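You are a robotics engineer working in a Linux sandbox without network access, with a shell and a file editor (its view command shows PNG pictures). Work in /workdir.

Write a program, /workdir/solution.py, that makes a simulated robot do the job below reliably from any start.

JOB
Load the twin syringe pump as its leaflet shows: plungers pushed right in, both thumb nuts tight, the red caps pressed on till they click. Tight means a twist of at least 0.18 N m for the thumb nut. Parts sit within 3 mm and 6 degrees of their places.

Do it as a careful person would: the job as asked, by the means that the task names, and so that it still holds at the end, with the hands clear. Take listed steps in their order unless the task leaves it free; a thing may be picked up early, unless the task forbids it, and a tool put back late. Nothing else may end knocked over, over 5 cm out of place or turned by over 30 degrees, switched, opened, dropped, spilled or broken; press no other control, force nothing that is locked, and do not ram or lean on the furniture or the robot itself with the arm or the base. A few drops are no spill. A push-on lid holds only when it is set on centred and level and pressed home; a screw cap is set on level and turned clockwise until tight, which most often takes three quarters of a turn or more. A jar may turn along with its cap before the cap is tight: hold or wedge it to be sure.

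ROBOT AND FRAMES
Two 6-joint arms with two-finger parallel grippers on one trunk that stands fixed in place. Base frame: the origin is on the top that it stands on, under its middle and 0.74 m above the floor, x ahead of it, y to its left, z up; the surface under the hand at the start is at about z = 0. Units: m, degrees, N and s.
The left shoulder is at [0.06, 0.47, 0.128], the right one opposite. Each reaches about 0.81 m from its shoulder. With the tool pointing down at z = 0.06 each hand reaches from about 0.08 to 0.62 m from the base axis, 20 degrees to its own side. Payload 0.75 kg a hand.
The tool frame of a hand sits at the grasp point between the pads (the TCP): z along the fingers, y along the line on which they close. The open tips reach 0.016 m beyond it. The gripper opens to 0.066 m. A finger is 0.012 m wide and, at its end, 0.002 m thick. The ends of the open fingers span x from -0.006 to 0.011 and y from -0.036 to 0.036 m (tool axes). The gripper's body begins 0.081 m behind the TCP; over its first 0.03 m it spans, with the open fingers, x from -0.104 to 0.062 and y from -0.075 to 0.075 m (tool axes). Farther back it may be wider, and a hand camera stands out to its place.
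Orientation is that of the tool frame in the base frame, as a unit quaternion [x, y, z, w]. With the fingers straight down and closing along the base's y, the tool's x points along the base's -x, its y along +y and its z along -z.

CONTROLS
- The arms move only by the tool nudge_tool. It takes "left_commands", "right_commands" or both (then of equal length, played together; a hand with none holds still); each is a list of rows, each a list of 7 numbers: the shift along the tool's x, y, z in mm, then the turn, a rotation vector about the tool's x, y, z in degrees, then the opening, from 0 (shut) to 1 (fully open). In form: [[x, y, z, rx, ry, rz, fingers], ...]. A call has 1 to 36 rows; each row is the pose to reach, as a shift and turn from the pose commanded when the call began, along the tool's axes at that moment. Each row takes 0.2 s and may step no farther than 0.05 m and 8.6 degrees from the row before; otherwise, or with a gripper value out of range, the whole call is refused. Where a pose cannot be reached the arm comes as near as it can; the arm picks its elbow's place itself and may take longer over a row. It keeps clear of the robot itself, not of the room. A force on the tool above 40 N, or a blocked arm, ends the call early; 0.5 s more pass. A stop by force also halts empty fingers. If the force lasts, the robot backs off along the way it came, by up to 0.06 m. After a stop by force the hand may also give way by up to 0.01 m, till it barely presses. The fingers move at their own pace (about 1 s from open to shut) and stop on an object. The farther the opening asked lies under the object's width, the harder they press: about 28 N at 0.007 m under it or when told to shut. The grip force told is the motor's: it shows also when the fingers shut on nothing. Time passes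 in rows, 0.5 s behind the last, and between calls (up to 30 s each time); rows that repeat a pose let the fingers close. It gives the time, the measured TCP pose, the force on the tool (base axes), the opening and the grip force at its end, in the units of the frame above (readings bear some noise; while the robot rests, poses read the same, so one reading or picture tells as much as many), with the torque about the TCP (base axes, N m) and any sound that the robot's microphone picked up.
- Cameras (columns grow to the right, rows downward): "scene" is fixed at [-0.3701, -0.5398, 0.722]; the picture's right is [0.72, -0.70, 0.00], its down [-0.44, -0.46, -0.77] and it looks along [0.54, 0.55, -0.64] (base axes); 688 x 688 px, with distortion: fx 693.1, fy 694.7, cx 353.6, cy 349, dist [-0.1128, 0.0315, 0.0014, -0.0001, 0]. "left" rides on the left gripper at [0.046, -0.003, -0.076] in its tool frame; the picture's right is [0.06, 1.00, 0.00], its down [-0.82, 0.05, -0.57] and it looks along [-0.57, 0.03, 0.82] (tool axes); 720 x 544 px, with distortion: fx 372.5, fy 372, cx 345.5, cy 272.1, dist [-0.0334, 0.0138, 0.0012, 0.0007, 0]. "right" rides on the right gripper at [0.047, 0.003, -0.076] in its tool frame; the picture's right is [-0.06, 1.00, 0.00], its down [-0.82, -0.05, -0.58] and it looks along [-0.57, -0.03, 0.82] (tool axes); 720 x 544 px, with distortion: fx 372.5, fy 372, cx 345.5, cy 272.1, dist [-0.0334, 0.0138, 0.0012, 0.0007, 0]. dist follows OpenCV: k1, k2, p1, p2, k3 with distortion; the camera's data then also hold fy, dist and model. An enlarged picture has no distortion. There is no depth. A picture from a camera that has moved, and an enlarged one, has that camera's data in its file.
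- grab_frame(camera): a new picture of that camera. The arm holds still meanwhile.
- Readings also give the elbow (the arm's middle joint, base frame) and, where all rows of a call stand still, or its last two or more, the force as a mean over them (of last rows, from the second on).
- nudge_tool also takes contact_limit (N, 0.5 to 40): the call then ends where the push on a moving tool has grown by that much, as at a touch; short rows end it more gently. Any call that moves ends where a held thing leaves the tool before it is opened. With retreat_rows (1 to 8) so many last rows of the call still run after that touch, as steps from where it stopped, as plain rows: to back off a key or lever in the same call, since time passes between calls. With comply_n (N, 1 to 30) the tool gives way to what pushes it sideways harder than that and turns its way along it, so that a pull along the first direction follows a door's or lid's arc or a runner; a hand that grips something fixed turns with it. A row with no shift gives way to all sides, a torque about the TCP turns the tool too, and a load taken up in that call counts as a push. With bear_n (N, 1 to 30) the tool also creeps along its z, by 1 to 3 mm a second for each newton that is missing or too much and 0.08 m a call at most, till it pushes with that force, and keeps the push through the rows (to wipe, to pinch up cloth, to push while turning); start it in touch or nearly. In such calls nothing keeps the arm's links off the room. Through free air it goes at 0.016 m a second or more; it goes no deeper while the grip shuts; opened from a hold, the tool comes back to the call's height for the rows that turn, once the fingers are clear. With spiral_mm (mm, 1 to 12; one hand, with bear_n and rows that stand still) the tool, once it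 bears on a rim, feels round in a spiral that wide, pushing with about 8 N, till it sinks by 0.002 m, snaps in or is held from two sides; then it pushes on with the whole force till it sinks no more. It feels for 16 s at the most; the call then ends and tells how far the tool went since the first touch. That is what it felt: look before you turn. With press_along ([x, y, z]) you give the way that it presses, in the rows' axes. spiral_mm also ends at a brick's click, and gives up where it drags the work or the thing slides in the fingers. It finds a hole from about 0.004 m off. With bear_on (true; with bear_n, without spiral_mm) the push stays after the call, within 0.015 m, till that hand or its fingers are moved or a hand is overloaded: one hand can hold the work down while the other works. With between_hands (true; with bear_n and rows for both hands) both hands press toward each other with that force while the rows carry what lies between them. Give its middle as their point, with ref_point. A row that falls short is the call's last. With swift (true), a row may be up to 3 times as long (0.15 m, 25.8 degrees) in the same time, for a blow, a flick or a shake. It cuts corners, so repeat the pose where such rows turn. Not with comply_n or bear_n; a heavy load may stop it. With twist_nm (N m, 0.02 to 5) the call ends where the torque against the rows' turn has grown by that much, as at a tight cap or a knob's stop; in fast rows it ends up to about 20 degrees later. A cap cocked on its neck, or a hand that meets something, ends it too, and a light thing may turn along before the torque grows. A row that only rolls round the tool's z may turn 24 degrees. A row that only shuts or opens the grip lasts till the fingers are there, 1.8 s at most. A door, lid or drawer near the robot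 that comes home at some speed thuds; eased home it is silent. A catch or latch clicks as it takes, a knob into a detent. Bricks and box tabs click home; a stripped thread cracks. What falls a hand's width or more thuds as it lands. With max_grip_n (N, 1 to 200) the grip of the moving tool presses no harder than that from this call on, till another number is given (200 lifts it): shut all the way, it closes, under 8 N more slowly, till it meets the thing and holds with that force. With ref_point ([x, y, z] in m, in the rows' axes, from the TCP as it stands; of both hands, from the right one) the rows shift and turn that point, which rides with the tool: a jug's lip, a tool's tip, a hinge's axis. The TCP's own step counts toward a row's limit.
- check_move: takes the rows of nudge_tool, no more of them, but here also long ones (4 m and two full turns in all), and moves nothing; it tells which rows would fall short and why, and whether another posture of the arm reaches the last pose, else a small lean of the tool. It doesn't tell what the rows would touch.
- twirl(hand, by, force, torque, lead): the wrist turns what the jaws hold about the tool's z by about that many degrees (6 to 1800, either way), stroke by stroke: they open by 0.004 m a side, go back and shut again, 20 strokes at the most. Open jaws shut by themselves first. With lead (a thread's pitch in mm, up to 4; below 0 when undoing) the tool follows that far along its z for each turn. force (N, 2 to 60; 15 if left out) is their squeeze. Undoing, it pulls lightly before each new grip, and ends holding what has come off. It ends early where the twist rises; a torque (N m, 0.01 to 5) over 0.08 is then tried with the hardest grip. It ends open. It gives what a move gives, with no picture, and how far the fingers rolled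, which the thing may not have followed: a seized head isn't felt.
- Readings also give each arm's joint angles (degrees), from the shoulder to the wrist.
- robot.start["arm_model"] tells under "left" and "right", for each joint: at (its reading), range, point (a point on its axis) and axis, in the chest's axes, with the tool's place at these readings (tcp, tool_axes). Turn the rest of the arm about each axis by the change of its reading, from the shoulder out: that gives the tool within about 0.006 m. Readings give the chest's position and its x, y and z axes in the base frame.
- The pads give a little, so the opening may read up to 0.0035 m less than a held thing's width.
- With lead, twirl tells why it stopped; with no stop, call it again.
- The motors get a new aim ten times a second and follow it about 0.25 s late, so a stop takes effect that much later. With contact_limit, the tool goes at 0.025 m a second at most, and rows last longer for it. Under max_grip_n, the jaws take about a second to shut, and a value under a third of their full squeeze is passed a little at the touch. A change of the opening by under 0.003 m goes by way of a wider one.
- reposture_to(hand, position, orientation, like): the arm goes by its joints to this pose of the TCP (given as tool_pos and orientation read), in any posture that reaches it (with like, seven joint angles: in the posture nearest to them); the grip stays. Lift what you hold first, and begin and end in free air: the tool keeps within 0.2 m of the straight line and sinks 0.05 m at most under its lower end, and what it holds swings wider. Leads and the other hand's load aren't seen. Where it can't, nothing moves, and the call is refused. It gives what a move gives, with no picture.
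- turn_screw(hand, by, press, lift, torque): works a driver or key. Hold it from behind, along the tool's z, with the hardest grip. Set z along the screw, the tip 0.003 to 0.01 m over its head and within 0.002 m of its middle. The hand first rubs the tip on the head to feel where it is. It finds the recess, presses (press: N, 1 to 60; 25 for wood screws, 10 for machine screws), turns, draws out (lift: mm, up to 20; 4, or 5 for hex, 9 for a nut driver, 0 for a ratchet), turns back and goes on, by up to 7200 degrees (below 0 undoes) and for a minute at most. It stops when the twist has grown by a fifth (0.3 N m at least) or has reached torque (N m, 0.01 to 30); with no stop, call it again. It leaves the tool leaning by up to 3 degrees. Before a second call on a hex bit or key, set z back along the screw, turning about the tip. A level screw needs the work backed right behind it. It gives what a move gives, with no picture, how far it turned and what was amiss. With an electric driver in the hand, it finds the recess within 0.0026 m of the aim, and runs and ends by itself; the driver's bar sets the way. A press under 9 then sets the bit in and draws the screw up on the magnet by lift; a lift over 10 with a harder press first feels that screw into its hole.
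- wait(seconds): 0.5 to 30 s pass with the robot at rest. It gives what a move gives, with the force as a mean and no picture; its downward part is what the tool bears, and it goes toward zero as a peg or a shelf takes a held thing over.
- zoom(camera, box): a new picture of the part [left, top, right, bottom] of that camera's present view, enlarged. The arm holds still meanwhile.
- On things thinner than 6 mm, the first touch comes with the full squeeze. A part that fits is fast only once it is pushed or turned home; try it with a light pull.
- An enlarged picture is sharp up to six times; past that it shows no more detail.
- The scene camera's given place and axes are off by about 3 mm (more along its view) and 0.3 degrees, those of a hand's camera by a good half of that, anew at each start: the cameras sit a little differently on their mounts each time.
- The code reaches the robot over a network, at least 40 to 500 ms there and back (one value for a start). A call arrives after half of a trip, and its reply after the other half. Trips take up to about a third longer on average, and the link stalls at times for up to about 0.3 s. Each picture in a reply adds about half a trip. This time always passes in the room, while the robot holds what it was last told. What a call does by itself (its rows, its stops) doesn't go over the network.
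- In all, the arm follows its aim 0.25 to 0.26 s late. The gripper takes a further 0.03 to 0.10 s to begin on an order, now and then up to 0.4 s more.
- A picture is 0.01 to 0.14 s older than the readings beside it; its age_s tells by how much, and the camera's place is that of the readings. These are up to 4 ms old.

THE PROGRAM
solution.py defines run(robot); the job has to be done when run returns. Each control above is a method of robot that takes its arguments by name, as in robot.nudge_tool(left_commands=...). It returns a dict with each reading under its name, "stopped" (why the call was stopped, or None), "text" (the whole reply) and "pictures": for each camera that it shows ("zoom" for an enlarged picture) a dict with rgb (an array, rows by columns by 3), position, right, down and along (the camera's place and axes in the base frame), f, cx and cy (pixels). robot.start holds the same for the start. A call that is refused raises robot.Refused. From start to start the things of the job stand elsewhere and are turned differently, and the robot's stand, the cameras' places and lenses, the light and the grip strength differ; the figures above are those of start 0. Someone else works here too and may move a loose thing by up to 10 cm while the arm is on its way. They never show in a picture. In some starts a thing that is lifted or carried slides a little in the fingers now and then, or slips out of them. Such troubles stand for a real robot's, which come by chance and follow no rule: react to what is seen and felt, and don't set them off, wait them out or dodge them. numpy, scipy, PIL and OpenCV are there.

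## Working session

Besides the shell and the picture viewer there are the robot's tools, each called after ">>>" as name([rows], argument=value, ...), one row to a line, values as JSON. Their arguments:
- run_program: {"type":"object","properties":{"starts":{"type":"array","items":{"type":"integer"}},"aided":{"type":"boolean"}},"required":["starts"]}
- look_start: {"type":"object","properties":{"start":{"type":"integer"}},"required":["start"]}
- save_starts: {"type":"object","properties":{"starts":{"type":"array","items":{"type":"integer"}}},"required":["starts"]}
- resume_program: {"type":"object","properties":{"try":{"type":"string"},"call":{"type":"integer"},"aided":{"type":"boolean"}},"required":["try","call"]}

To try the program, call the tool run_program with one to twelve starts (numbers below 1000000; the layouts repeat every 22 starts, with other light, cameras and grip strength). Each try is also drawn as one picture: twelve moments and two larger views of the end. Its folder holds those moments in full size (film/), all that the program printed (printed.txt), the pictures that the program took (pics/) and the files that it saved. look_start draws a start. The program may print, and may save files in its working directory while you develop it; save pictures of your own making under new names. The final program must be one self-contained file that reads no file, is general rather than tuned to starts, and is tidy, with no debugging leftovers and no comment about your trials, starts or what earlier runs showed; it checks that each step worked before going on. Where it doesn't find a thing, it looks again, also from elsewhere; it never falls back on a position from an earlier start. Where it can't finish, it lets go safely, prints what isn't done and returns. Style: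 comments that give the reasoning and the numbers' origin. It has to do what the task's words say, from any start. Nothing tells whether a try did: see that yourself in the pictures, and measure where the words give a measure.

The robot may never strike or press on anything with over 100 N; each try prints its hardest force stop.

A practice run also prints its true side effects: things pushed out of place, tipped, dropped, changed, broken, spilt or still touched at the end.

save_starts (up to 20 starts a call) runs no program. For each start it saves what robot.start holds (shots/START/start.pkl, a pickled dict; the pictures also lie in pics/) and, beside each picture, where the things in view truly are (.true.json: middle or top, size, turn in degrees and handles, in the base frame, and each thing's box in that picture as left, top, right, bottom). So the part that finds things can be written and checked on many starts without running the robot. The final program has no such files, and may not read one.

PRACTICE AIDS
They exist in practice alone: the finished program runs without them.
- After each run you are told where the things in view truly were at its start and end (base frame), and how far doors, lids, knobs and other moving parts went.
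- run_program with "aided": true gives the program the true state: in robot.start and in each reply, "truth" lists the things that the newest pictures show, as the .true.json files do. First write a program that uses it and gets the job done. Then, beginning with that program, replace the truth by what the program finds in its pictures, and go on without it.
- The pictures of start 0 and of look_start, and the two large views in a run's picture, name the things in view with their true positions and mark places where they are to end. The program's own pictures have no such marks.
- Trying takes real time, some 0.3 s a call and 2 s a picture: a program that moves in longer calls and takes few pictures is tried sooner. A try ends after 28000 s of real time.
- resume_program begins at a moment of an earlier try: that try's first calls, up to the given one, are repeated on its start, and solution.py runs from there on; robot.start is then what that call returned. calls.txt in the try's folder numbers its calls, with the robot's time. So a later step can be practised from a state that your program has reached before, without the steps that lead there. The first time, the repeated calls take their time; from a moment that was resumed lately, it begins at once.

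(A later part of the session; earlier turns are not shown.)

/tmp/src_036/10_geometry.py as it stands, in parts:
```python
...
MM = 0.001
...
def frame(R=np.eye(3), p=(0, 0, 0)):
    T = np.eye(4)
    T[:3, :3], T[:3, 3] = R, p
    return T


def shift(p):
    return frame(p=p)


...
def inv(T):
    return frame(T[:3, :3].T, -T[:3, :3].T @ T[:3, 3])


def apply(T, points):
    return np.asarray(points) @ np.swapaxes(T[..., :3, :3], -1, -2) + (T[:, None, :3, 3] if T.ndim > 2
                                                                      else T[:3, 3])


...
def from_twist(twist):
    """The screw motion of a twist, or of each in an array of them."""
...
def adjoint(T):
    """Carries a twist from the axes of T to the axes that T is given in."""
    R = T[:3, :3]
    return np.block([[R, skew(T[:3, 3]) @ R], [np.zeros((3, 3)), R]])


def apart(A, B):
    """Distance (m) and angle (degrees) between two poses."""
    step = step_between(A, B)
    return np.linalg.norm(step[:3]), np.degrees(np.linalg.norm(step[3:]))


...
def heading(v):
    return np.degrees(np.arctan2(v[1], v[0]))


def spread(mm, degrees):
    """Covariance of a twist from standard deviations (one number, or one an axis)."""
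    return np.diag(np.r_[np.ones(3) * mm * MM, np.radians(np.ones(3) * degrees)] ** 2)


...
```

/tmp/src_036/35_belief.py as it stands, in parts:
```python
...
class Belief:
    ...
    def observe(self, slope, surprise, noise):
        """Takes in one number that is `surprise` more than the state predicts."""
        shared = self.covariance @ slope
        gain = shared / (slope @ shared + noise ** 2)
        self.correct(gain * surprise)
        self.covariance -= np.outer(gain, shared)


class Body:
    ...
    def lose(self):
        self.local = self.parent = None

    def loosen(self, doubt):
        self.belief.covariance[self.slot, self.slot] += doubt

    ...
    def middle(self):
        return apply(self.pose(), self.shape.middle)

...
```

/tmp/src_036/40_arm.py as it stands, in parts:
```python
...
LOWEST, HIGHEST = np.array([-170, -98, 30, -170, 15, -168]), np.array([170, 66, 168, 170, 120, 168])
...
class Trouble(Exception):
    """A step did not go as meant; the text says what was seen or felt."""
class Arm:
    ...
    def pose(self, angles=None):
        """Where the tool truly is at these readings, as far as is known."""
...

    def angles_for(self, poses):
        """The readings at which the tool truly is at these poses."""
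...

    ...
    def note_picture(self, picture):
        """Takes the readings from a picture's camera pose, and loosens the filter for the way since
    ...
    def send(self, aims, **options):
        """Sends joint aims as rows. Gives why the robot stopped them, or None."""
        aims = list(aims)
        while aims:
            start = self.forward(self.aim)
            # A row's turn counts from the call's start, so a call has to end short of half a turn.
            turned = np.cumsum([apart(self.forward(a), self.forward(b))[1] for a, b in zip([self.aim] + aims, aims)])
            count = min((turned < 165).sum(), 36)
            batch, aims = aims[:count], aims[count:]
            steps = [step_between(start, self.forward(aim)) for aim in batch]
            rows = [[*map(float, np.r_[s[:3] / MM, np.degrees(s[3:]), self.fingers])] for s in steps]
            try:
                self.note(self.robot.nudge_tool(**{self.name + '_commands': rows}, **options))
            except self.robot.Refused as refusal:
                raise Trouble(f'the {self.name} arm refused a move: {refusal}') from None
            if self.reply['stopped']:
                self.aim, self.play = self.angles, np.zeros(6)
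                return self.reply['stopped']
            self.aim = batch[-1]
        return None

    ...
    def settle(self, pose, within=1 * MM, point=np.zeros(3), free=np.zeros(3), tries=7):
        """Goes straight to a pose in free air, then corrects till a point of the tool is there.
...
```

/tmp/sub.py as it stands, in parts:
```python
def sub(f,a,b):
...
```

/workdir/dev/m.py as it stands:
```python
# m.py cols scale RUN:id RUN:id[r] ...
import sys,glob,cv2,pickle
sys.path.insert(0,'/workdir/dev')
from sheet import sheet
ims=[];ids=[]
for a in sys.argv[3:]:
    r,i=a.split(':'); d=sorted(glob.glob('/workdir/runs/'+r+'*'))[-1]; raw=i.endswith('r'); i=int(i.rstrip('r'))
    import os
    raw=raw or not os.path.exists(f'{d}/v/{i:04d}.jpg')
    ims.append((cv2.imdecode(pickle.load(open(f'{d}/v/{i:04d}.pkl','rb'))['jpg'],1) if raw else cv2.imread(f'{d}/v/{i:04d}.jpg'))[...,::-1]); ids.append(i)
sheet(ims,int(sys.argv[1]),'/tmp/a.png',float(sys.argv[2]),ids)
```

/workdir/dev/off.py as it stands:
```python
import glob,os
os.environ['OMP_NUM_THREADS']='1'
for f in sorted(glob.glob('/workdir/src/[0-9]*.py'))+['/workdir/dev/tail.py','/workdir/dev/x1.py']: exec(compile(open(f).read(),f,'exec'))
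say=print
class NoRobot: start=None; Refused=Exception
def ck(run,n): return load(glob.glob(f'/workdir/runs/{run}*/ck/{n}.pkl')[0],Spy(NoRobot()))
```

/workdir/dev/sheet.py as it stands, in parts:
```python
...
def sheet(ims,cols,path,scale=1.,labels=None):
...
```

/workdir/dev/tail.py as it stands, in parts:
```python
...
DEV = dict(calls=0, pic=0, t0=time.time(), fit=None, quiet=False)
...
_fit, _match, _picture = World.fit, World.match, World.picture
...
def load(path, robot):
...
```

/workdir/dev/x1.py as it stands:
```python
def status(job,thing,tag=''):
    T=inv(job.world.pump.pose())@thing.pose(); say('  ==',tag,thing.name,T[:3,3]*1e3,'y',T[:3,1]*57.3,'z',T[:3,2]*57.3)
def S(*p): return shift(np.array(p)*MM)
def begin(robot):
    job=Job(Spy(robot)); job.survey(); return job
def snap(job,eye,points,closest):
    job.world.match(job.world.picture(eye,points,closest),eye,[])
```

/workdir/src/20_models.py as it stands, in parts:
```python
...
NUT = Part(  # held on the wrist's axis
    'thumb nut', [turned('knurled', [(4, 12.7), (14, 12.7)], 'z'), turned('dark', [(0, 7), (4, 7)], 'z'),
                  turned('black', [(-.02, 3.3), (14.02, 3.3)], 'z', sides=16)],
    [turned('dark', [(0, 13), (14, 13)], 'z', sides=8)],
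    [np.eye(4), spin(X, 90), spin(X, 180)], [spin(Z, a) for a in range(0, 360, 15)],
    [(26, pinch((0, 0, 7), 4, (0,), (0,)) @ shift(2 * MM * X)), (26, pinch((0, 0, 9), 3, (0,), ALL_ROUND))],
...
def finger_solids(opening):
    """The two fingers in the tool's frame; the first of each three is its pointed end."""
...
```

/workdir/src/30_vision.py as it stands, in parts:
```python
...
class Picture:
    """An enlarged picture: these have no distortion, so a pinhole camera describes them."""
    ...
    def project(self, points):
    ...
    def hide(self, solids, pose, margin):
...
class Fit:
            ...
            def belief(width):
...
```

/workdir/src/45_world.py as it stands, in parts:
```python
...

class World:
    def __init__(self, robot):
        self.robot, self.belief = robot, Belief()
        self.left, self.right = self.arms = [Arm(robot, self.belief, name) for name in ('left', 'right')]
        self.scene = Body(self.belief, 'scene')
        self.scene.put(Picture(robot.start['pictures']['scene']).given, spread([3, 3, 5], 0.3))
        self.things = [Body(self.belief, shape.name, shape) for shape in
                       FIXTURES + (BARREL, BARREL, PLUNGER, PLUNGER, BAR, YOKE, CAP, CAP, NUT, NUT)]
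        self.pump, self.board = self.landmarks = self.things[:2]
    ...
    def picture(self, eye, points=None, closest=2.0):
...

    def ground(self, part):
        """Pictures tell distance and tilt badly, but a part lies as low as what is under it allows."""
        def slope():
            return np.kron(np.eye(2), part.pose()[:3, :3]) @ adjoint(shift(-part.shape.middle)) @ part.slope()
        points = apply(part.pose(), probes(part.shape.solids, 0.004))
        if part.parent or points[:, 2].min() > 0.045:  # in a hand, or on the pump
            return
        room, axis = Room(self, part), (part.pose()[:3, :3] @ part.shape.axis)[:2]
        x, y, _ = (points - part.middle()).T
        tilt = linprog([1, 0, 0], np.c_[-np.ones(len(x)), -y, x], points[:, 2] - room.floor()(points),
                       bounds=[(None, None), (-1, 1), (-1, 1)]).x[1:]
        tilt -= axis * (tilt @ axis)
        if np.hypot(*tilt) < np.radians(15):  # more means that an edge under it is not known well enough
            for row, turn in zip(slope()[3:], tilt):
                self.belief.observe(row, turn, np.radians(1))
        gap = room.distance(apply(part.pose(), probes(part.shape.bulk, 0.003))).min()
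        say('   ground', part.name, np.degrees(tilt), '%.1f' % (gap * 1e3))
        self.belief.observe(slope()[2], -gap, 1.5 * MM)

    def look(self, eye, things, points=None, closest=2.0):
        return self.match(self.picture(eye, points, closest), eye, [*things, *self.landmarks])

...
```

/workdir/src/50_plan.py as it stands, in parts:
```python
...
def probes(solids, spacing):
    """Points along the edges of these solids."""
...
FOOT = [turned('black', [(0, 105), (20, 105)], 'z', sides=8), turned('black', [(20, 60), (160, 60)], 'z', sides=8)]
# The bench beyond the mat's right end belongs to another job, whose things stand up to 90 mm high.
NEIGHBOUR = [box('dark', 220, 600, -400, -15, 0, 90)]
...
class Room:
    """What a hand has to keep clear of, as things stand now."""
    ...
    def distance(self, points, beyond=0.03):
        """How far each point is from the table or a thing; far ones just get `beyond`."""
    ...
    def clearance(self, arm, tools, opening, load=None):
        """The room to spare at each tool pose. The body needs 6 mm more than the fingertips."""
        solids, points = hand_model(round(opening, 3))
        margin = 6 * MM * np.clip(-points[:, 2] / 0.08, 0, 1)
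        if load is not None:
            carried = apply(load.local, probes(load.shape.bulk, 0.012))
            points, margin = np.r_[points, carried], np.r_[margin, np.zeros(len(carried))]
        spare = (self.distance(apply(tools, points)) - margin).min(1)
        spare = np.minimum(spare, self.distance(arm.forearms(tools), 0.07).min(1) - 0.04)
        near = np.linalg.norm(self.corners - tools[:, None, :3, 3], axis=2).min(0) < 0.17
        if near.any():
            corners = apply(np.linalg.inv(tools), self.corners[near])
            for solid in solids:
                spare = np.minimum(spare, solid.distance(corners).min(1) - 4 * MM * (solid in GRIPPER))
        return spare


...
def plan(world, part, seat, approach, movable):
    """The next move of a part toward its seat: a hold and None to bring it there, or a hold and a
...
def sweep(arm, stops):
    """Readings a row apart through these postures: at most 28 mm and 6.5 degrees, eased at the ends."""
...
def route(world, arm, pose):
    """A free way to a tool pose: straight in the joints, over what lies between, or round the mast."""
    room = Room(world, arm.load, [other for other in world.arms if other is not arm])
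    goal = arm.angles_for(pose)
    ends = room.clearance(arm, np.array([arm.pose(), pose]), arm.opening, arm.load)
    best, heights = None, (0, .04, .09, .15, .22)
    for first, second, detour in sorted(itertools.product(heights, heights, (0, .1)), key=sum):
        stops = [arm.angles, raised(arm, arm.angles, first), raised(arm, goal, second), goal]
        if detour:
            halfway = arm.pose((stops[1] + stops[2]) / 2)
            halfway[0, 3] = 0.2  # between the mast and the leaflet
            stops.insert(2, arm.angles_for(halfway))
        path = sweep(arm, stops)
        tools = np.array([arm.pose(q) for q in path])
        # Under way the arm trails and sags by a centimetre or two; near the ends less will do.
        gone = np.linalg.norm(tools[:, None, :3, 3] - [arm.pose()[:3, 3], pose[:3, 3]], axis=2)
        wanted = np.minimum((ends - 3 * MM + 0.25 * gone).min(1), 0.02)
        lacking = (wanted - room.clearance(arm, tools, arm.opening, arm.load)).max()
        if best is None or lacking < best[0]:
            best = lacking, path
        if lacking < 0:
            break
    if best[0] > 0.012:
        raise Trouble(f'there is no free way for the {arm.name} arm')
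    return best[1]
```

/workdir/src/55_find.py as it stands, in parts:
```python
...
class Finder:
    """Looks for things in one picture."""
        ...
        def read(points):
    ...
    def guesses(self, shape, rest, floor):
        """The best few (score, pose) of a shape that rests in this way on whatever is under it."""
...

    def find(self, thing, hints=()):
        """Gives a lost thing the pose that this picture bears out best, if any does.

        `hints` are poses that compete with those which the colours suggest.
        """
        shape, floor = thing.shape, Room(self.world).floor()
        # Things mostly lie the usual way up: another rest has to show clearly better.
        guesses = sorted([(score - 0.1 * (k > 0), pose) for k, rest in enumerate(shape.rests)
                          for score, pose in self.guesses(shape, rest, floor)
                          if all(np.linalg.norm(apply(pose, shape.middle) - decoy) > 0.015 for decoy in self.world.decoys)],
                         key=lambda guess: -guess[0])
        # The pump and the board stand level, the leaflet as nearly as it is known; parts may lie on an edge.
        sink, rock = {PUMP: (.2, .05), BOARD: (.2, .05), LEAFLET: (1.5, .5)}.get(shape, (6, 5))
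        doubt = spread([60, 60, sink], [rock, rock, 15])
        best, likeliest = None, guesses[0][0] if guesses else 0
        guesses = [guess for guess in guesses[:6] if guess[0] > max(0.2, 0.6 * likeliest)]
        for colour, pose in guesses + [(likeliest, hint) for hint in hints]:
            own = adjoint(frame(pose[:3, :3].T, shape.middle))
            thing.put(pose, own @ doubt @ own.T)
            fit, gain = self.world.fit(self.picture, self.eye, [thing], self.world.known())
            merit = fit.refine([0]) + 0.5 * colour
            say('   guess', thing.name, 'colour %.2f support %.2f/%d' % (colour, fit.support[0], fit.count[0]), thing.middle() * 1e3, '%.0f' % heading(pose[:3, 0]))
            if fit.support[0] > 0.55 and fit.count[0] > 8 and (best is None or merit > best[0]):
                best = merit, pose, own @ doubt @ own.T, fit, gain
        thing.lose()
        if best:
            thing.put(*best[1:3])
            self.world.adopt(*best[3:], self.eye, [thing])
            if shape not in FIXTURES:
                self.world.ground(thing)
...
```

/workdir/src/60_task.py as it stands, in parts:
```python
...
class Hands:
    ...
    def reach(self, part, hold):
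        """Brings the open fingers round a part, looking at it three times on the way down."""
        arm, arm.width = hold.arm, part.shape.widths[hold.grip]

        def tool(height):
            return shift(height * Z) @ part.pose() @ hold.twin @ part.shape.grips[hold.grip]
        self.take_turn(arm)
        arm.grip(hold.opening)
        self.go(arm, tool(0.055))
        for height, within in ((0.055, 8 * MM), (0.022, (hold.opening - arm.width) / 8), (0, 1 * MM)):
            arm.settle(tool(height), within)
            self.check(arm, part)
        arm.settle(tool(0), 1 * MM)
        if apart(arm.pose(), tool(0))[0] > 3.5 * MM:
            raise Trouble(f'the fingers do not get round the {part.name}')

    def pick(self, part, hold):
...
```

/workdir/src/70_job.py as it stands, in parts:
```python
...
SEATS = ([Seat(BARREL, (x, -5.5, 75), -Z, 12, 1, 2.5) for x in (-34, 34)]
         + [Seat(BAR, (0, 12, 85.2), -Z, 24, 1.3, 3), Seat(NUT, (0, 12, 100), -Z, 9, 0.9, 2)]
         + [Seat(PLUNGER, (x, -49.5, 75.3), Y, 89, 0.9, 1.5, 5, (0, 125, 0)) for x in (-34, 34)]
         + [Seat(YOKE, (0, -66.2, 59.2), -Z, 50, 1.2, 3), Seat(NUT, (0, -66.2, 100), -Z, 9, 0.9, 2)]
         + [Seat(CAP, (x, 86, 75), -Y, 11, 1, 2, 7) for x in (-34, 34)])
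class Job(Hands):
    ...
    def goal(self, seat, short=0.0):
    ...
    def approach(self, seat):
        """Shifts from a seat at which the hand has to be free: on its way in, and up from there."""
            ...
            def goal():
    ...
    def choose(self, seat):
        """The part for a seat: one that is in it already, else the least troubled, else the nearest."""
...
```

```bash
cd /workdir; cp -r src /tmp/src_037; cat > /tmp/e.py <<'E'
exec(open('/workdir/dev/sub.py').read())
sub('src/40_arm.py',"""            if self.reply['stopped']:
                self.aim, self.play = self.angles, np.zeros(6)
                return self.reply['stopped']
""","""            # A row that falls short ends the call as well, and the robot then aims at what it has reached.
            stopped = self.reply['stopped'] or ''.join(re.findall('out of reach.*', self.reply['text']))
            if stopped:
                self.aim, self.play = self.angles, np.zeros(6)
                return stopped
""")
sub('src/50_plan.py',"""# The bench beyond""","""# Radius and height (m) of two cylinders about an arm's foot into which check_move lets no part of its hand.
KEEP_OUT = (0.111, 0.078), (0.06, 0.137)
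# The bench beyond""")
sub('src/50_plan.py',"""        margin = 6 * MM * np.clip(-points[:, 2] / 0.08, 0, 1)
""","""        x, y, z = np.moveaxis(apply(tools, points) - arm.shoulder * [1, 1, 0], -1, 0)
        from_foot = np.min([np.maximum(np.hypot(x, y) - radius, z - top) for radius, top in KEEP_OUT], (0, 2))
        margin = 6 * MM * np.clip(-points[:, 2] / 0.08, 0, 1)
""")
sub('src/50_plan.py',"""        spare = (self.distance(apply(tools, points)) - margin).min(1)
""","""        spare = np.minimum((self.distance(apply(tools, points)) - margin).min(1), from_foot - 8 * MM)
""")
sub('src/50_plan.py',"""        path = sweep(arm, stops)
""","""        path = sweep(arm, [stops[0], *np.clip(stops[1:], LOWEST, HIGHEST)])
""")
sub('src/60_task.py',"""        arm.settle(tool(0), 1 * MM)
        if apart(arm.pose(), tool(0))[0] > 3.5 * MM:
            raise Trouble(f'the fingers do not get round the {part.name}')
""","""        for _ in range(2):
            arm.settle(tool(0), 1 * MM)
            if apart(arm.pose(), tool(0))[0] < 3.5 * MM:
                return
        raise Trouble(f'the fingers do not get round the {part.name}')
""")
E
python /tmp/e.py; cat > /tmp/t.py <<'E'
exec(open('/workdir/dev/off.py').read())
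import time
job=ck('037_start8',112); w=job.world; seat=SEATS[2]; part=job.choose(seat); t=time.time()
h,spot=plan(w,part,job.goal(seat),job.approach(seat),True); print(time.time()-t)
T=part.pose()@h.twin@part.shape.grips[h.grip]; print(T[:3,3]*1e3,T[:3,2]*57.3,h.arm.angles_for(T))
E
python /tmp/t.py; sed -n 55,125p runs/037_start8/log.txt | grep -i "thumb" | cut -c1-200; sed -n 320,335p runs/037_start8/log.txt | cut -c1-200;  sed -n 575,602p runs/037_start8/log.txt | cut -c1-200
```

```text
plan clamp bar cost 9.9 right grip 47 gape 6 [ 108.7 -116.7   24.     0.     0.     1. ]
1.285330057144165
[ 149.  -336.6   28.3] [-19.6  -1.3 -53.8] [ 44.  -11.3 147.7  13.8  58.8  30.2]
[10]    guess thumb nut colour 0.95 support 0.84/14 [ 289.5 -329.7    7. ] 45
[10]    guess thumb nut colour 0.95 support 0.89/17 [ 173.7 -222.5   16.7] 142
[10]    guess thumb nut colour 0.94 support 0.87/17 [ 173.7 -223.4   16.7] -36
[10]    guess thumb nut colour 0.94 support 0.78/16 [ 290.9 -332.3    7. ] -150
[10]    guess thumb nut colour 0.93 support 0.82/16 [ 285.5 -328.1   16.7] -86
[10]    guess thumb nut colour 0.92 support 0.79/16 [ 285.4 -328.4   16.7] 150
[10]    ground thumb nut [ 0.6 -0.1] 0.3
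[10]    guess thumb nut colour 0.95 support 0.81/14 [ 290.3 -331.1    7. ] 79
[10]    guess thumb nut colour 0.94 support 0.78/16 [ 291.1 -332.3    7. ] -150
[10]    guess thumb nut colour 0.93 support 0.82/16 [ 291.1 -331.5    7. ] -15
[10]    guess thumb nut colour 0.92 support 0.79/16 [ 285.3 -328.4   16.7] 147
[10]    guess thumb nut colour 0.92 support 0.82/16 [ 285.6 -328.7   16.7] -89
[10]    guess thumb nut colour 0.89 support 0.59/11 [ 287.5 -330.5   13. ] 111
[10]    ground thumb nut [ 2.1 21.8] -0.3
[21]    ground thumb nut [ 0. -0.] -0.7
[21] look right thumb 0.86/25 cam [-0.1  0.  -0.  -0.  -0.  -0. ] 0.6s
[24]    ground thumb nut [ 0.2 18.4] -1.5
[24] look right thumb 0.68/16 cam [-0.5  0.1 -0.3 -0.1  0.1 -0. ] 0.3s
[246]    ground thumb nut [ 0.6 -0.2] 0.5
[249] look right pump 0.84/167 board 0.88/337 cam [ 0.1  0.1 -0.3  0.1 -0.1  0. ] 0.3s
[249]    ground thumb nut [0.1 0.1] 0.2
[249] look right thumb 0.87/34 cam [ 0. -0.  0. -0.  0.  0.] 0.4s
[249] RELOCATED thumb nut [ 169.3 -218.1   17.1] up in its axes [ -0.1   0.  100. ]
[249] plan thumb nut cost 3.6 right grip 0 gape 17 [265. -20.   0.   0.   0.   1.]
[252]    ground thumb nut [-0.7 19.7] -2.1
[252] look right board 0.82/84 thumb 0.56/56 cam [ 0.2 -1.1 -1.  -0.  -0.1  0.1] 0.9s
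[254]    ground thumb nut [-3.5 20.1] -1.9
[254] look right board 0.93/19 thumb 0.53/70 cam [ 0.1  0.7 -2.1 -0.   0.  -0. ] 0.7s
[260] look right board 0.92/18 thumb 0.49/80 | board 0.92/18 cam [-0.   0.1  0.  -0.  -0.   0. ] 1.2s
[260] TROUBLE the picture does not show the thumb nut as expected
[260] CHECKPOINT seat 3 thumb nut
[263] look scene pump 0.72/196 board 0.90/285 cam [ 0.  -0.1 -0.1 -0.   0.   0. ] 0.2s
[264] TRUTH before [([167.0, -217.0, 17.0], -65.0, 0), ([280.0, -325.0, 9.0], 28.0, 23)]
[267] look right pump 0.00/0 board 0.84/178 | board 0.84/175 cam [ 0.4 -0.1  1.3 -0.  -0.1 -0.1] 0.3s
[641]   == released yoke 0.12361533278857847 0.27540015650310795 []
[641] CHECKPOINT seat 7 thumb nut
[641] plan thumb nut cost 1.4 right grip 0 gape 17 False
[644]    ground thumb nut [-4.4 27.8] -2.4
[644] look right board 0.93/57 thumb 0.55/57 cam [ 1.6  0.7 -1.4 -0.1  0.2  0.2] 0.7s
[646] look right board 0.93/19 thumb 0.49/70 | board 0.93/20 cam [-0.1 -0.1 -0.   0.   0.  -0.1] 1.0s
[646] TROUBLE the picture does not show the thumb nut as expected
[646] CHECKPOINT seat 7 thumb nut
[649] look scene pump 0.70/167 board 0.92/302 cam [-0.  -0.1 -0.1 -0.   0.  -0. ] 0.2s
[650] TRUTH before [([180.0, 132.0, 107.0], -44.0, 0), ([280.0, -325.0, 9.0], 28.0, 23)]
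[653] look right pump 0.00/0 board 0.84/188 | board 0.84/186 cam [ 1.1  0.6  0.6  0.1 -0.2 -0.1] 0.2s
[653]    guess thumb nut colour 0.96 support 0.61/24 [ 280.7 -326.8    7. ] 10
[653]    guess thumb nut colour 0.96 support 0.63/23 [ 280.6 -327.     7. ] 126
[653]    guess thumb nut colour 0.93 support 0.63/25 [ 280.7 -327.6    7. ] -83
[653]    guess thumb nut colour 0.87 support 0.65/28 [ 281.5 -325.3    7. ] -160
[653]    guess thumb nut colour 0.86 support 0.58/27 [ 282.8 -325.3    7. ] -57
[653]    guess thumb nut colour 0.86 support 0.61/28 [ 282.2 -325.2    7. ] 106
[653]    guess thumb nut colour 0.96 support 0.66/28 [ 279.7 -326.1   17. ] 9
[653]    guess thumb nut colour 0.96 support 0.00/0 [179.5  52.7 114. ] 0
[653]    ground thumb nut [-6.1 29. ] -2.5
[656] look right pump 0.00/0 board 0.86/103 | board 0.86/105 cam [ 0.4 -0.2  0.3  0.  -0.1 -0. ] 0.2s
[656]    ground thumb nut [-10.3  32.4] -1.7
[656] look right thumb 0.61/35 cam [ 0.2  0.1 -0.1 -0.  -0.  -0. ] 0.2s
[656] RELOCATED thumb nut [ 278.7 -328.3   19.5] up in its axes [13.8 13.2 98.2]
[656] plan thumb nut cost 1.2 right grip 0 gape 17 False
[659] look right board 0.92/29 thumb 0.50/59 | board 0.93/28 cam [-0.4  0.2  0.1 -0.1 -0.1  0.1] 2.4s
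[659] TROUBLE the picture does not show the thumb nut as expected
[659] CHECKPOINT seat 7 thumb nut
```

```bash
cd /workdir; cat > /tmp/e.py <<'E'
exec(open('/workdir/dev/sub.py').read())
s=open('/workdir/src/45_world.py').read()
a=s.index("    def ground(self, part):"); b=s.index("    def look(self")
s=s[:a]+'''    def ground(self, part):
        """Pictures tell distance and tilt badly, but a part lies as low as what is under it allows."""
        def slope():
            return np.kron(np.eye(2), part.pose()[:3, :3]) @ adjoint(shift(-part.shape.middle)) @ part.slope()
        if part.parent or apply(part.pose(), part.shape.corners)[:, 2].min() > 0.045:  # in a hand, or on the pump
            return
        room = Room(self, part)
        floor = room.floor()
        # At an edge the tilt depends on millimetres; by as much as it does, it is left to the next picture.
        tilts = [slump(part.shape, shift(2 * MM * way) @ part.pose(), floor, 1)[1:] for way in (0 * X, X, -X, Y, -Y)]
        tilt, doubt = np.median(tilts, 0), min(np.ptp(tilts, axis=0).max(), 0.25)
        own = adjoint(frame(part.pose()[:3, :3].T, part.shape.middle))
        part.loosen(own @ spread([0, 0, 10 * doubt], np.degrees([doubt, doubt, 0]) / 2) @ own.T)
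        if np.hypot(*tilt) < np.radians(15) + doubt:  # more means that it is wedged, or leans on something
            for row, turn in zip(slope()[3:], tilt):
                self.belief.observe(row, turn, np.radians(1) + doubt)
        gap = room.distance(apply(part.pose(), probes(part.shape.solids, 0.003))).min()
        say('   ground', part.name, np.degrees(tilt), '%.1f doubt %.0f' % (gap * 1e3, doubt * 57.3), 'up', part.pose()[2, :3] * 57.3)
        self.belief.observe(slope()[2], -gap, (1.5 + 10 * doubt) * MM)

'''+s[b:]
s=s.replace('''class World:''','''def slump(shape, pose, floor, most):
    """How far a part's middle rises, and it tips about x and y (rad, up to `most`), as it comes to rest."""
    points = apply(pose, probes(shape.solids, 0.004))
    x, y, _ = (points - apply(pose, shape.middle)).T
    rise, *tilt = linprog([1, 0, 0], np.c_[-np.ones(len(x)), -y, x], points[:, 2] - floor(points),
                          bounds=[(None, None), (-most, most), (-most, most)]).x
    axis = (pose[:3, :3] @ shape.axis)[:2]
    return np.r_[rise, tilt - axis * (tilt @ axis)]


class World:''')
open('/workdir/src/45_world.py','w').write(s)
sub('src/55_find.py','''    def find(self, thing, hints=()):''','''    def tipped(self, shape, pose, floor):
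        """The pose into which a part tips where it lies over an edge, kept on its line of sight."""
        for _ in range(4):
            middle, (rise, *tilt) = apply(pose, shape.middle), slump(shape, pose, floor, 0.2)
            sight = middle - self.eye.pose()[:3, 3]
            pose = shift(middle + sight * rise / sight[2]) @ from_twist(np.r_[0, 0, 0, tilt, 0]) @ shift(-middle) @ pose
        return pose

    def find(self, thing, hints=()):''')
sub('src/55_find.py','''        for colour, pose in guesses + [''','''        for colour, pose in guesses[:4] if shape not in FIXTURES else ():
            tipped = self.tipped(shape, pose, floor)
            if apart(pose, tipped)[1] > 6:
                guesses.append((colour - 0.05, tipped))
        for colour, pose in guesses + [''')
sub('src/55_find.py',"""'%.0f' % heading(pose[:3, 0]))""","""'%.0f' % heading(pose[:3, 0]), 'up', pose[2, :3] * 57.3)""")
E
python /tmp/e.py; cat >> dev/off.py <<'E'
def replay(job,run,n):
    d=pickle.load(open(glob.glob(f'/workdir/runs/{run}*/v/{n:04d}.pkl')[0],'rb')); w=job.world
    p=Picture(dict(d['shot'],rgb=cv2.imdecode(d['jpg'],1)[...,::-1]))
    if d['eye']=='scene': return p,w.scene
    arm=w.left if d['eye']=='left' else w.right
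    arm.read=p.given@inv(arm.mount); arm.opening=d['opening']; arm.note_picture(p); p.hide(finger_solids(arm.opening),inv(arm.eye.local),int(p.f/70))
    return p,arm.eye
def omatch(w,p,eye,things):
    DEV['fits']=[]; seen=_match(w,p,eye,things)
    print('look',eye.name,' | '.join(' '.join('%s %.2f/%d' % (n[:5], f.support[i], f.count[i]) for i, n in enumerate(names)) for f, names in DEV['fits'])); return seen
def where(t): print('   ->',t.name,t.found and (t.middle()*1e3,'z',t.pose()[:3,2]*57.3,'y',t.pose()[:3,1]*57.3))
E
cat > /tmp/t.py <<'E'
exec(open('/workdir/dev/off.py').read())
R='037_start8'
job=ck(R,641); w=job.world; nut=[t for t in w.things if t.shape is NUT and t not in job.done][0]; where(nut)
for n in (644,646,653,656,659):
    p,eye=replay(job,R,n); omatch(w,p,eye,[nut,*w.landmarks]); where(nut)
print('fresh')
for first in (10,653):
  job=ck(R,641); w=job.world; nut=[t for t in w.things if t.shape is NUT and t not in job.done][0]; nut.lose()
  if first==10: w.decoys=[np.array([.172,-.221,.017])]
  p,eye=replay(job,R,first); omatch(w,p,eye,w.landmarks); t=time.time(); Finder(w,p,eye).find(nut); where(nut); print(time.time()-t)
  for n in (24,252,254,260) if first==10 else (656,659):
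    p,eye=replay(job,R,n); omatch(w,p,eye,w.landmarks); omatch(w,p,eye,[nut]); where(nut)
E
python /tmp/t.py
```

```text
   -> thumb nut (array([ 279.1, -326.1,   16.4]), 'z', array([-2.3, -5.2, 57. ]), 'y', array([-9.3, 56.3,  4.8]))
   ground thumb nut [-6.2 28.6] 0.3 doubt 5 up [ 3.7  4.7 57. ]
look right board 0.92/57 thumb 0.53/58
   -> thumb nut (array([ 279.7, -326. ,   16.2]), 'z', array([-2.6, -5.4, 57. ]), 'y', array([-12.3,  55.8,   4.7]))
look right board 0.91/20 thumb 0.49/69 | board 0.92/20
   -> thumb nut (array([ 279.7, -326. ,   16.2]), 'z', array([-2.6, -5.4, 57. ]), 'y', array([-12.3,  55.8,   4.7]))
   ground thumb nut [-6.6 28.5] 0.2 doubt 4 up [ 4.5  4.8 56.9]
look right pump 0.00/0 board 0.83/190 thumb 0.63/29 | board 0.83/186 thumb 0.65/28
   -> thumb nut (array([ 279.4, -326.9,   16. ]), 'z', array([-3.4, -5.7, 56.9]), 'y', array([-12.4,  55.7,   4.8]))
   ground thumb nut [-7.6 29.7] -0.6 doubt 4 up [ 6.2  6.  56.6]
look right pump 0.00/0 board 0.87/106 thumb 0.60/34 | board 0.86/105 thumb 0.62/33
   -> thumb nut (array([ 279.1, -327. ,   15.8]), 'z', array([-5. , -7.1, 56.6]), 'y', array([-11.3,  55.9,   6. ]))
   ground thumb nut [-10.1  30.9] -1.7 doubt 4 up [ 7.9  8.6 56.1]
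look right board 0.90/29 thumb 0.52/53
   -> thumb nut (array([ 278.9, -326.9,   15.4]), 'z', array([-6.4, -9.8, 56.1]), 'y', array([-9.9, 55.8,  8.6]))
fresh
look scene pump 0.74/175 board 0.78/485
   guess thumb nut colour 0.98 support 0.82/15 [ 280.6 -326.9    7. ] -76 up [ 0.   0.  57.3]
   guess thumb nut colour 0.95 support 0.80/16 [ 279.7 -326.3    7. ] 30 up [ 0.   0.  57.3]
   guess thumb nut colour 0.95 support 0.77/15 [ 280.  -326.1    7. ] 160 up [ 0.   0.  57.3]
   guess thumb nut colour 0.88 support 0.78/15 [ 281.5 -326.7    7. ] -77 up [  0.    0.  -57.3]
   guess thumb nut colour 0.88 support 0.65/11 [ 279.1 -326.3   13. ] 87 up [ 0.  57.3  0. ]
   guess thumb nut colour 0.88 support 0.68/11 [ 280.5 -327.7   13. ] -132 up [ 0.  57.3  0. ]
   guess thumb nut colour 0.93 support 0.74/14 [ 278.3 -325.6   13.1] -80 up [-10.6 -39.6  40. ]
   guess thumb nut colour 0.90 support 0.80/15 [ 276.7 -324.6   14.8] 39 up [-35.8  20.1  40. ]
   guess thumb nut colour 0.90 support 0.78/15 [ 277.2 -324.6   14.2] 152 up [38.1 15.4 39.9]
   guess thumb nut colour 0.83 support 0.67/17 [ 279.1 -325.3   13.3] -79 up [ -6.8  34.3 -45.4]
   ground thumb nut [ 0.3 25.8] -1.6 doubt 14 up [-0.5 -4.9 57.1]
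   -> thumb nut (array([ 280.9, -327.1,    8.6]), 'z', array([ 4.9,  0.6, 57.1]), 'y', array([55.8, 11.9, -4.9]))
1.7979552745819092
look right board 0.55/107
look right thumb 0.47/15
   -> thumb nut (array([ 280.9, -327.1,    8.6]), 'z', array([ 4.9,  0.6, 57.1]), 'y', array([55.8, 11.9, -4.9]))
look right board 0.82/86
   ground thumb nut [-1.3  5.9] -0.4 doubt 14 up [ -3.1 -22.2  52.7]
look right thumb 0.72/49
   -> thumb nut (array([ 281.1, -327.8,    9.6]), 'z', array([22.4, -0.2, 52.7]), 'y', array([ 52.3,   7.5, -22.2]))
look right board 0.91/20
   ground thumb nut [0.3 4.8] -0.4 doubt 14 up [ -1.5 -23.3  52.3]
look right thumb 0.71/64
   -> thumb nut (array([ 281. , -327.9,    9.7]), 'z', array([23.3,  2.2, 52.3]), 'y', array([ 51.6,   8.4, -23.3]))
look right board 0.92/18
   ground thumb nut [-0.6  4.4] -0.1 doubt 14 up [ -2.4 -23.5  52.2]
look right thumb 0.67/76
   -> thumb nut (array([ 280.9, -327.9,    9.8]), 'z', array([23.6,  1.7, 52.2]), 'y', array([ 51.4,   9.5, -23.5]))
look right pump 0.00/0 board 0.84/185 | board 0.84/186
   guess thumb nut colour 0.96 support 0.69/23 [ 281.6 -326.8    7. ] 8 up [ 0.   0.  57.3]
   guess thumb nut colour 0.95 support 0.65/24 [ 280.6 -325.5    7. ] 112 up [ 0.   0.  57.3]
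   guess thumb nut colour 0.92 support 0.63/24 [ 282.4 -326.5    7. ] -109 up [ 0.   0.  57.3]
   guess thumb nut colour 0.88 support 0.65/27 [ 276.  -328.9   19. ] -178 up [ 0.   0.  57.3]
   guess thumb nut colour 0.87 support 0.63/29 [ 281.9 -325.1    7. ] -156 up [  0.    0.  -57.3]
   guess thumb nut colour 0.87 support 0.61/27 [ 282.6 -325.5    7. ] -55 up [  0.    0.  -57.3]
   guess thumb nut colour 0.91 support 0.82/24 [ 280.9 -327.3    9.5] 8 up [-26.6   2.5  50.7]
   guess thumb nut colour 0.90 support 0.81/25 [ 279.9 -326.1    9.5] 109 up [10.5 25.6 50.2]
   guess thumb nut colour 0.87 support 0.81/25 [ 281.7 -327.     9.4] -107 up [  7.8 -24.   51.4]
   guess thumb nut colour 0.83 support 0.65/24 [ 277.5 -327.7   13.8] -176 up [41.  -2.6 40. ]
   ground thumb nut [1.9 3. ] 1.0 doubt 14 up [-25.4   3.   51.3]
   -> thumb nut (array([ 280.6, -326.4,   10.5]), 'z', array([25.5,  0.8, 51.3]), 'y', array([-7.9, 56.7,  3.1]))
1.4554252624511719
look right pump 0.00/0 board 0.87/104 | board 0.87/106
   ground thumb nut [0.1 2.9] 0.9 doubt 14 up [-24.3   2.   51.8]
look right thumb 0.80/32
   -> thumb nut (array([ 280.6, -326.3,   10.7]), 'z', array([24.3,  1.2, 51.9]), 'y', array([-7. , 56.8,  2. ]))
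look right board 0.93/29
   ground thumb nut [1.7 4.1] 0.9 doubt 14 up [-24.2   2.9  51.8]
look right thumb 0.82/53
   -> thumb nut (array([ 280.6, -326.4,   10.6]), 'z', array([24.3,  1.6, 51.8]), 'y', array([-10. ,  56.4,   2.9]))
```

```bash
cd /workdir; sed -n 578,625p runs/037_start2/log.txt | cut -c1-170; ls runs/037_start2/v | grep pkl | awk -F. '$1>650 && $1<760' | tr '\n' ' '; cat dev/z.py
```

```text
[651] look right pump 0.00/0 board 0.85/249 thumb 0.85/51 | board 0.85/247 thumb 0.85/51 cam [ 0.5 -0.3  0.5 -0.2 -0.1  0. ] 0.4s
[651] held [-1.4  0.  18.9] 0.0243 32.9
[652] DROP thumb nut row 4 of 14 at [ 227.6 -150.9   95.3]
[654] TROUBLE test drop
[654] CHECKPOINT seat 7 thumb nut
[658] look scene pump 0.77/164 board 0.93/297 cam [ 0.  -0.1 -0.  -0.  -0.   0. ] 0.3s
[659] TRUTH before [([227.0, -170.0, 17.0], -103.0, 180), ([180.0, 132.0, 107.0], -179.0, 0)]
[662] look right pump 0.85/108 board 0.90/346 cam [-0.7 -0.4 -0.5 -0.1  0.  -0.1] 0.2s
[662]    guess thumb nut colour 0.87 support 0.84/28 [ 229.3 -173.1   16.9] -80
[662]    guess thumb nut colour 0.80 support 0.83/28 [ 227.9 -172.9   16.9] 161
[662]    guess thumb nut colour 0.79 support 0.83/28 [ 230.4 -173.4   16.9] 31
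[662]    guess thumb nut colour 0.75 support 0.22/17 [175.3 -13.7  13. ] 0
[662]    guess thumb nut colour 0.74 support 0.83/32 [ 230.1 -173.2   16.9] -67
[662]    guess thumb nut colour 0.73 support 0.23/24 [ 21.9 -54.4  13. ] 13
[662]    guess thumb nut colour 0.87 support 0.04/32 [ 228.  -150.8   95.7] 58
[662]    guess thumb nut colour 0.87 support 0.61/15 [181.9  52.7 113.9] -0
[662]    ground thumb nut [0.3 1.1] -1.1
[665] look right pump 0.88/101 board 0.90/429 cam [-0.1 -0.2  0.2 -0.   0.1 -0. ] 0.3s
[665]    ground thumb nut [-0.1  0.1] -0.9
[665] look right thumb 0.83/34 cam [ 0.  0. -0.  0. -0. -0.] 0.3s
[665] RELOCATED thumb nut [ 228.1 -172.5   16.1] up in its axes [ -0.    0.1 100. ]
[665] plan thumb nut cost 0.9 right grip 0 gape 17 False
[668]    ground thumb nut [0.  0.1] -1.3
[668] look right pump 0.97/7 board 0.88/364 thumb 0.76/56 | board 0.88/364 thumb 0.76/55 cam [ 0.9 -0.3 -0.2  0.1 -0.  -0.1] 0.6s
[670]    ground thumb nut [0.1 0.1] -1.8
[670] look right pump 0.00/0 board 0.84/320 thumb 0.72/69 | board 0.84/318 thumb 0.72/69 cam [ 0.3 -0.2 -0.3  0.  -0.1 -0.1] 0.4s
[677]    ground thumb nut [0.1 0.1] -2.1
[677] look right pump 0.00/0 board 0.84/197 thumb 0.61/78 | board 0.84/196 thumb 0.62/79 cam [ 0.9  0.1 -0.1  0.2 -0.2 -0. ] 0.4s
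[681] look right pump 0.00/0 board 0.87/258 thumb 0.61/48 | board 0.87/260 thumb 0.62/46 cam [-0.5 -0.2  0.2 -0.2  0.1 -0. ] 0.4s
[681] held [-0.6  0.1 20.9] 0.0237 33.3
[684] look right pump 0.90/220 board 0.00/0 thumb 0.60/32 | pump 0.91/220 thumb 0.60/32 cam [-0.7  0.  -0.1 -0.2  0.2  0. ] 0.4s
[684] align [-2.1  1.2  0.8] [-0.7  1.7 -0.1]
[686] look right pump 0.90/229 board 0.00/0 thumb 0.64/31 | pump 0.90/229 thumb 0.64/31 cam [-0.2  0.1 -0.  -0.1  0.1  0. ] 0.5s
[686] align [-0.6  2.6  0.9] [-0.4  2.7 -0.1]
[692] look right pump 0.90/211 thumb 0.67/31 cam [ 0.2 -0.2 -0.1 -0.   0.1 -0.1] 0.3s
[692] align [0.7 0.9 0.1] [-0.5  2.2  0. ]
[699] look right pump 0.90/194 thumb 0.67/33 cam [-0.2  0.1  0.2 -0.  -0.  -0. ] 0.3s
[699] align [-0.8  0.9 -0.3] [-0.   1.1  0.1]
[702] look right pump 0.91/181 thumb 0.72/33 cam [ 0.  -0.1 -0.1 -0.  -0.   0. ] 0.3s
[702] align [ 0.1  0.2 -0.1] [0.1 0.5 0.3]
[703]    push left 9.5 borne 1.4 [-0.5  1.2 -0. ] [-0.1 -0.3 -0.1] F [-0.9 -1.3  1.3]
[704]    push left 7.5 borne 2.0 [-0.7  0.6 -0. ] [-0.1 -0.1 -0.1] F [-0.8 -0.6  1.2]
[705]    push left 4.0 borne 1.6 [-0.9  0.1 -0. ] [-0.2 -0.  -0.1] F [1.  1.9 1.3]
[706]    push left 3.6 borne 3.9 [-0.8  1.2 -0. ] [-0.2 -0.4 -0. ] F [1.7 8.9 7.9]
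[707]    push left 3.7 borne 6.2 [-0.6  1.7 -0. ] [-0.2 -1.  -0.1] F [ 2.   7.2 10.8]
[708]    push left 3.7 borne 8.2 [-0.6  2.2 -0. ] [-0.2 -1.6 -0.1] F [ 1.5  6.7 13.4]
[709]    push left 3.8 borne 9.6 [-0.5  2.4 -0. ] [-0.3 -1.8 -0.2] F [ 1.4  4.4 14.7]
[710]    push left 3.8 borne 10.5 [-0.6  2.4 -0. ] [-0.1 -1.6 -0.3] F [-0.2 -5.6  9. ]
0651.pkl 0658.pkl 0662.pkl 0665.pkl 0668.pkl 0670.pkl 0677.pkl 0681.pkl 0684.pkl 0686.pkl 0692.pkl 0699.pkl 0702.pkl 0712.pkl 0722.pkl 0726.pkl 0732.pkl # z.py RUN id x0 y0 x1 y1 scale -> enlarged overlay of all things as believed
exec(open('/workdir/dev/lib.py').read())
from sheet import sheet
SH={s.name:s for s in list(globals().values()) if isinstance(s,Shape)}
def zoomed(run,i,x0,y0,x1,y1,k):
    d=pickle.load(open(sorted(glob.glob(f'/workdir/runs/{run}*/v/{int(i):04d}.pkl'))[-1],'rb'))
    p=Picture(dict(d['shot'],rgb=cv2.imdecode(d['jpg'],1)[...,::-1]))
    th=[(SH[t[0]].solids,t[1]) for t in d['things']]; ch=[j for j,t in enumerate(d['things']) if p.takes_in(SH[t[0]],t[1])]
    fit=Fit(p,th,np.zeros((len(th),6,1))); e=Edges(p,fit.placed(),ch,2.5); u,_=fit.linearise(e)
    im=cv2.resize(p.rgb[y0:y1,x0:x1],None,fx=k,fy=k,interpolation=cv2.INTER_CUBIC)
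    for q,s in zip((u-[x0,y0]+.5)*k,e.signed): cv2.circle(im,tuple(q.astype(int)),1,(255,0,255) if s else (0,200,0),-1)
    return im
if __name__=='__main__':
    a=sys.argv; sheet([zoomed(a[1],i,*map(int,a[3:7]),float(a[7])) for i in a[2].split(',')],3,'/tmp/a.png')
```

```bash
cd /workdir; python dev/m.py 2 0.9 037_start2:670r 037_start2:677 037_start2:681r 037_start2:647r 2>&1 | tail -1 || true; ls runs/037_start2/v | grep pkl | awk -F. '$1>630 && $1<652' | tr '\n' ' '
```

```text
FileNotFoundError: [Errno 2] No such file or directory: '/workdir/runs/037_start2/v/0647.pkl'
0631.pkl 0634.pkl 0637.pkl 0639.pkl 0643.pkl 0651.pkl 
```

View /tmp/a.png

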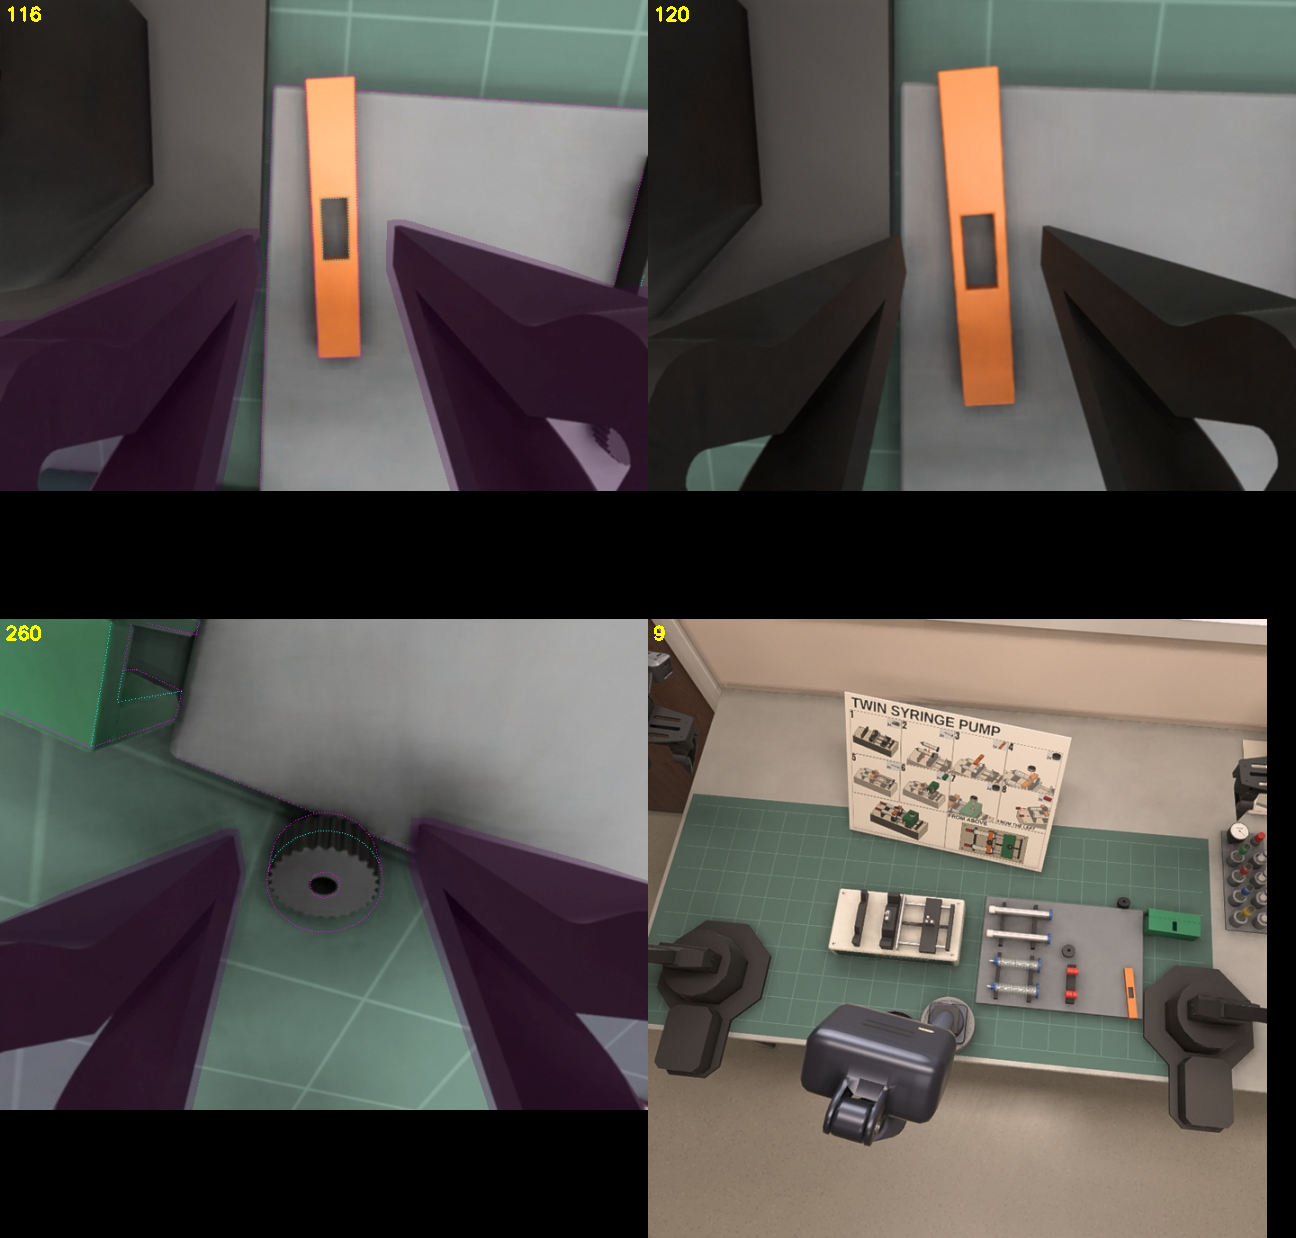

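```bash
cd /workdir; cat > /tmp/t.py <<'E'
exec(open('/workdir/dev/off.py').read())
from sheet import sheet
ims=[];ids=[]
for n in (665,668,670,677,681,639,643,651):
    d=pickle.load(open(f'/workdir/runs/037_start2/v/{n:04d}.pkl','rb')); p=Picture(dict(d['shot'],rgb=cv2.imdecode(d['jpg'],1)[...,::-1].copy()))
    T=min((t[1] for t in d['things'] if t[0]=='thumb nut' and t[3]),key=lambda T:np.linalg.norm(T[:3,3]))
    c=apply(T,NUT.middle); r=int(.02*p.f/c[2]); im=cv2.resize(cv2.getRectSubPix(p.rgb,(2*r,2*r),tuple(map(float,p.project(c)))),(320,320),interpolation=cv2.INTER_CUBIC)
    ims.append((255*(im/255)**.6).astype(np.uint8)); ids.append(n)
sheet(ims,4,'/tmp/a.png',1,ids)
E
python /tmp/t.py
```

```text
(no output)
```

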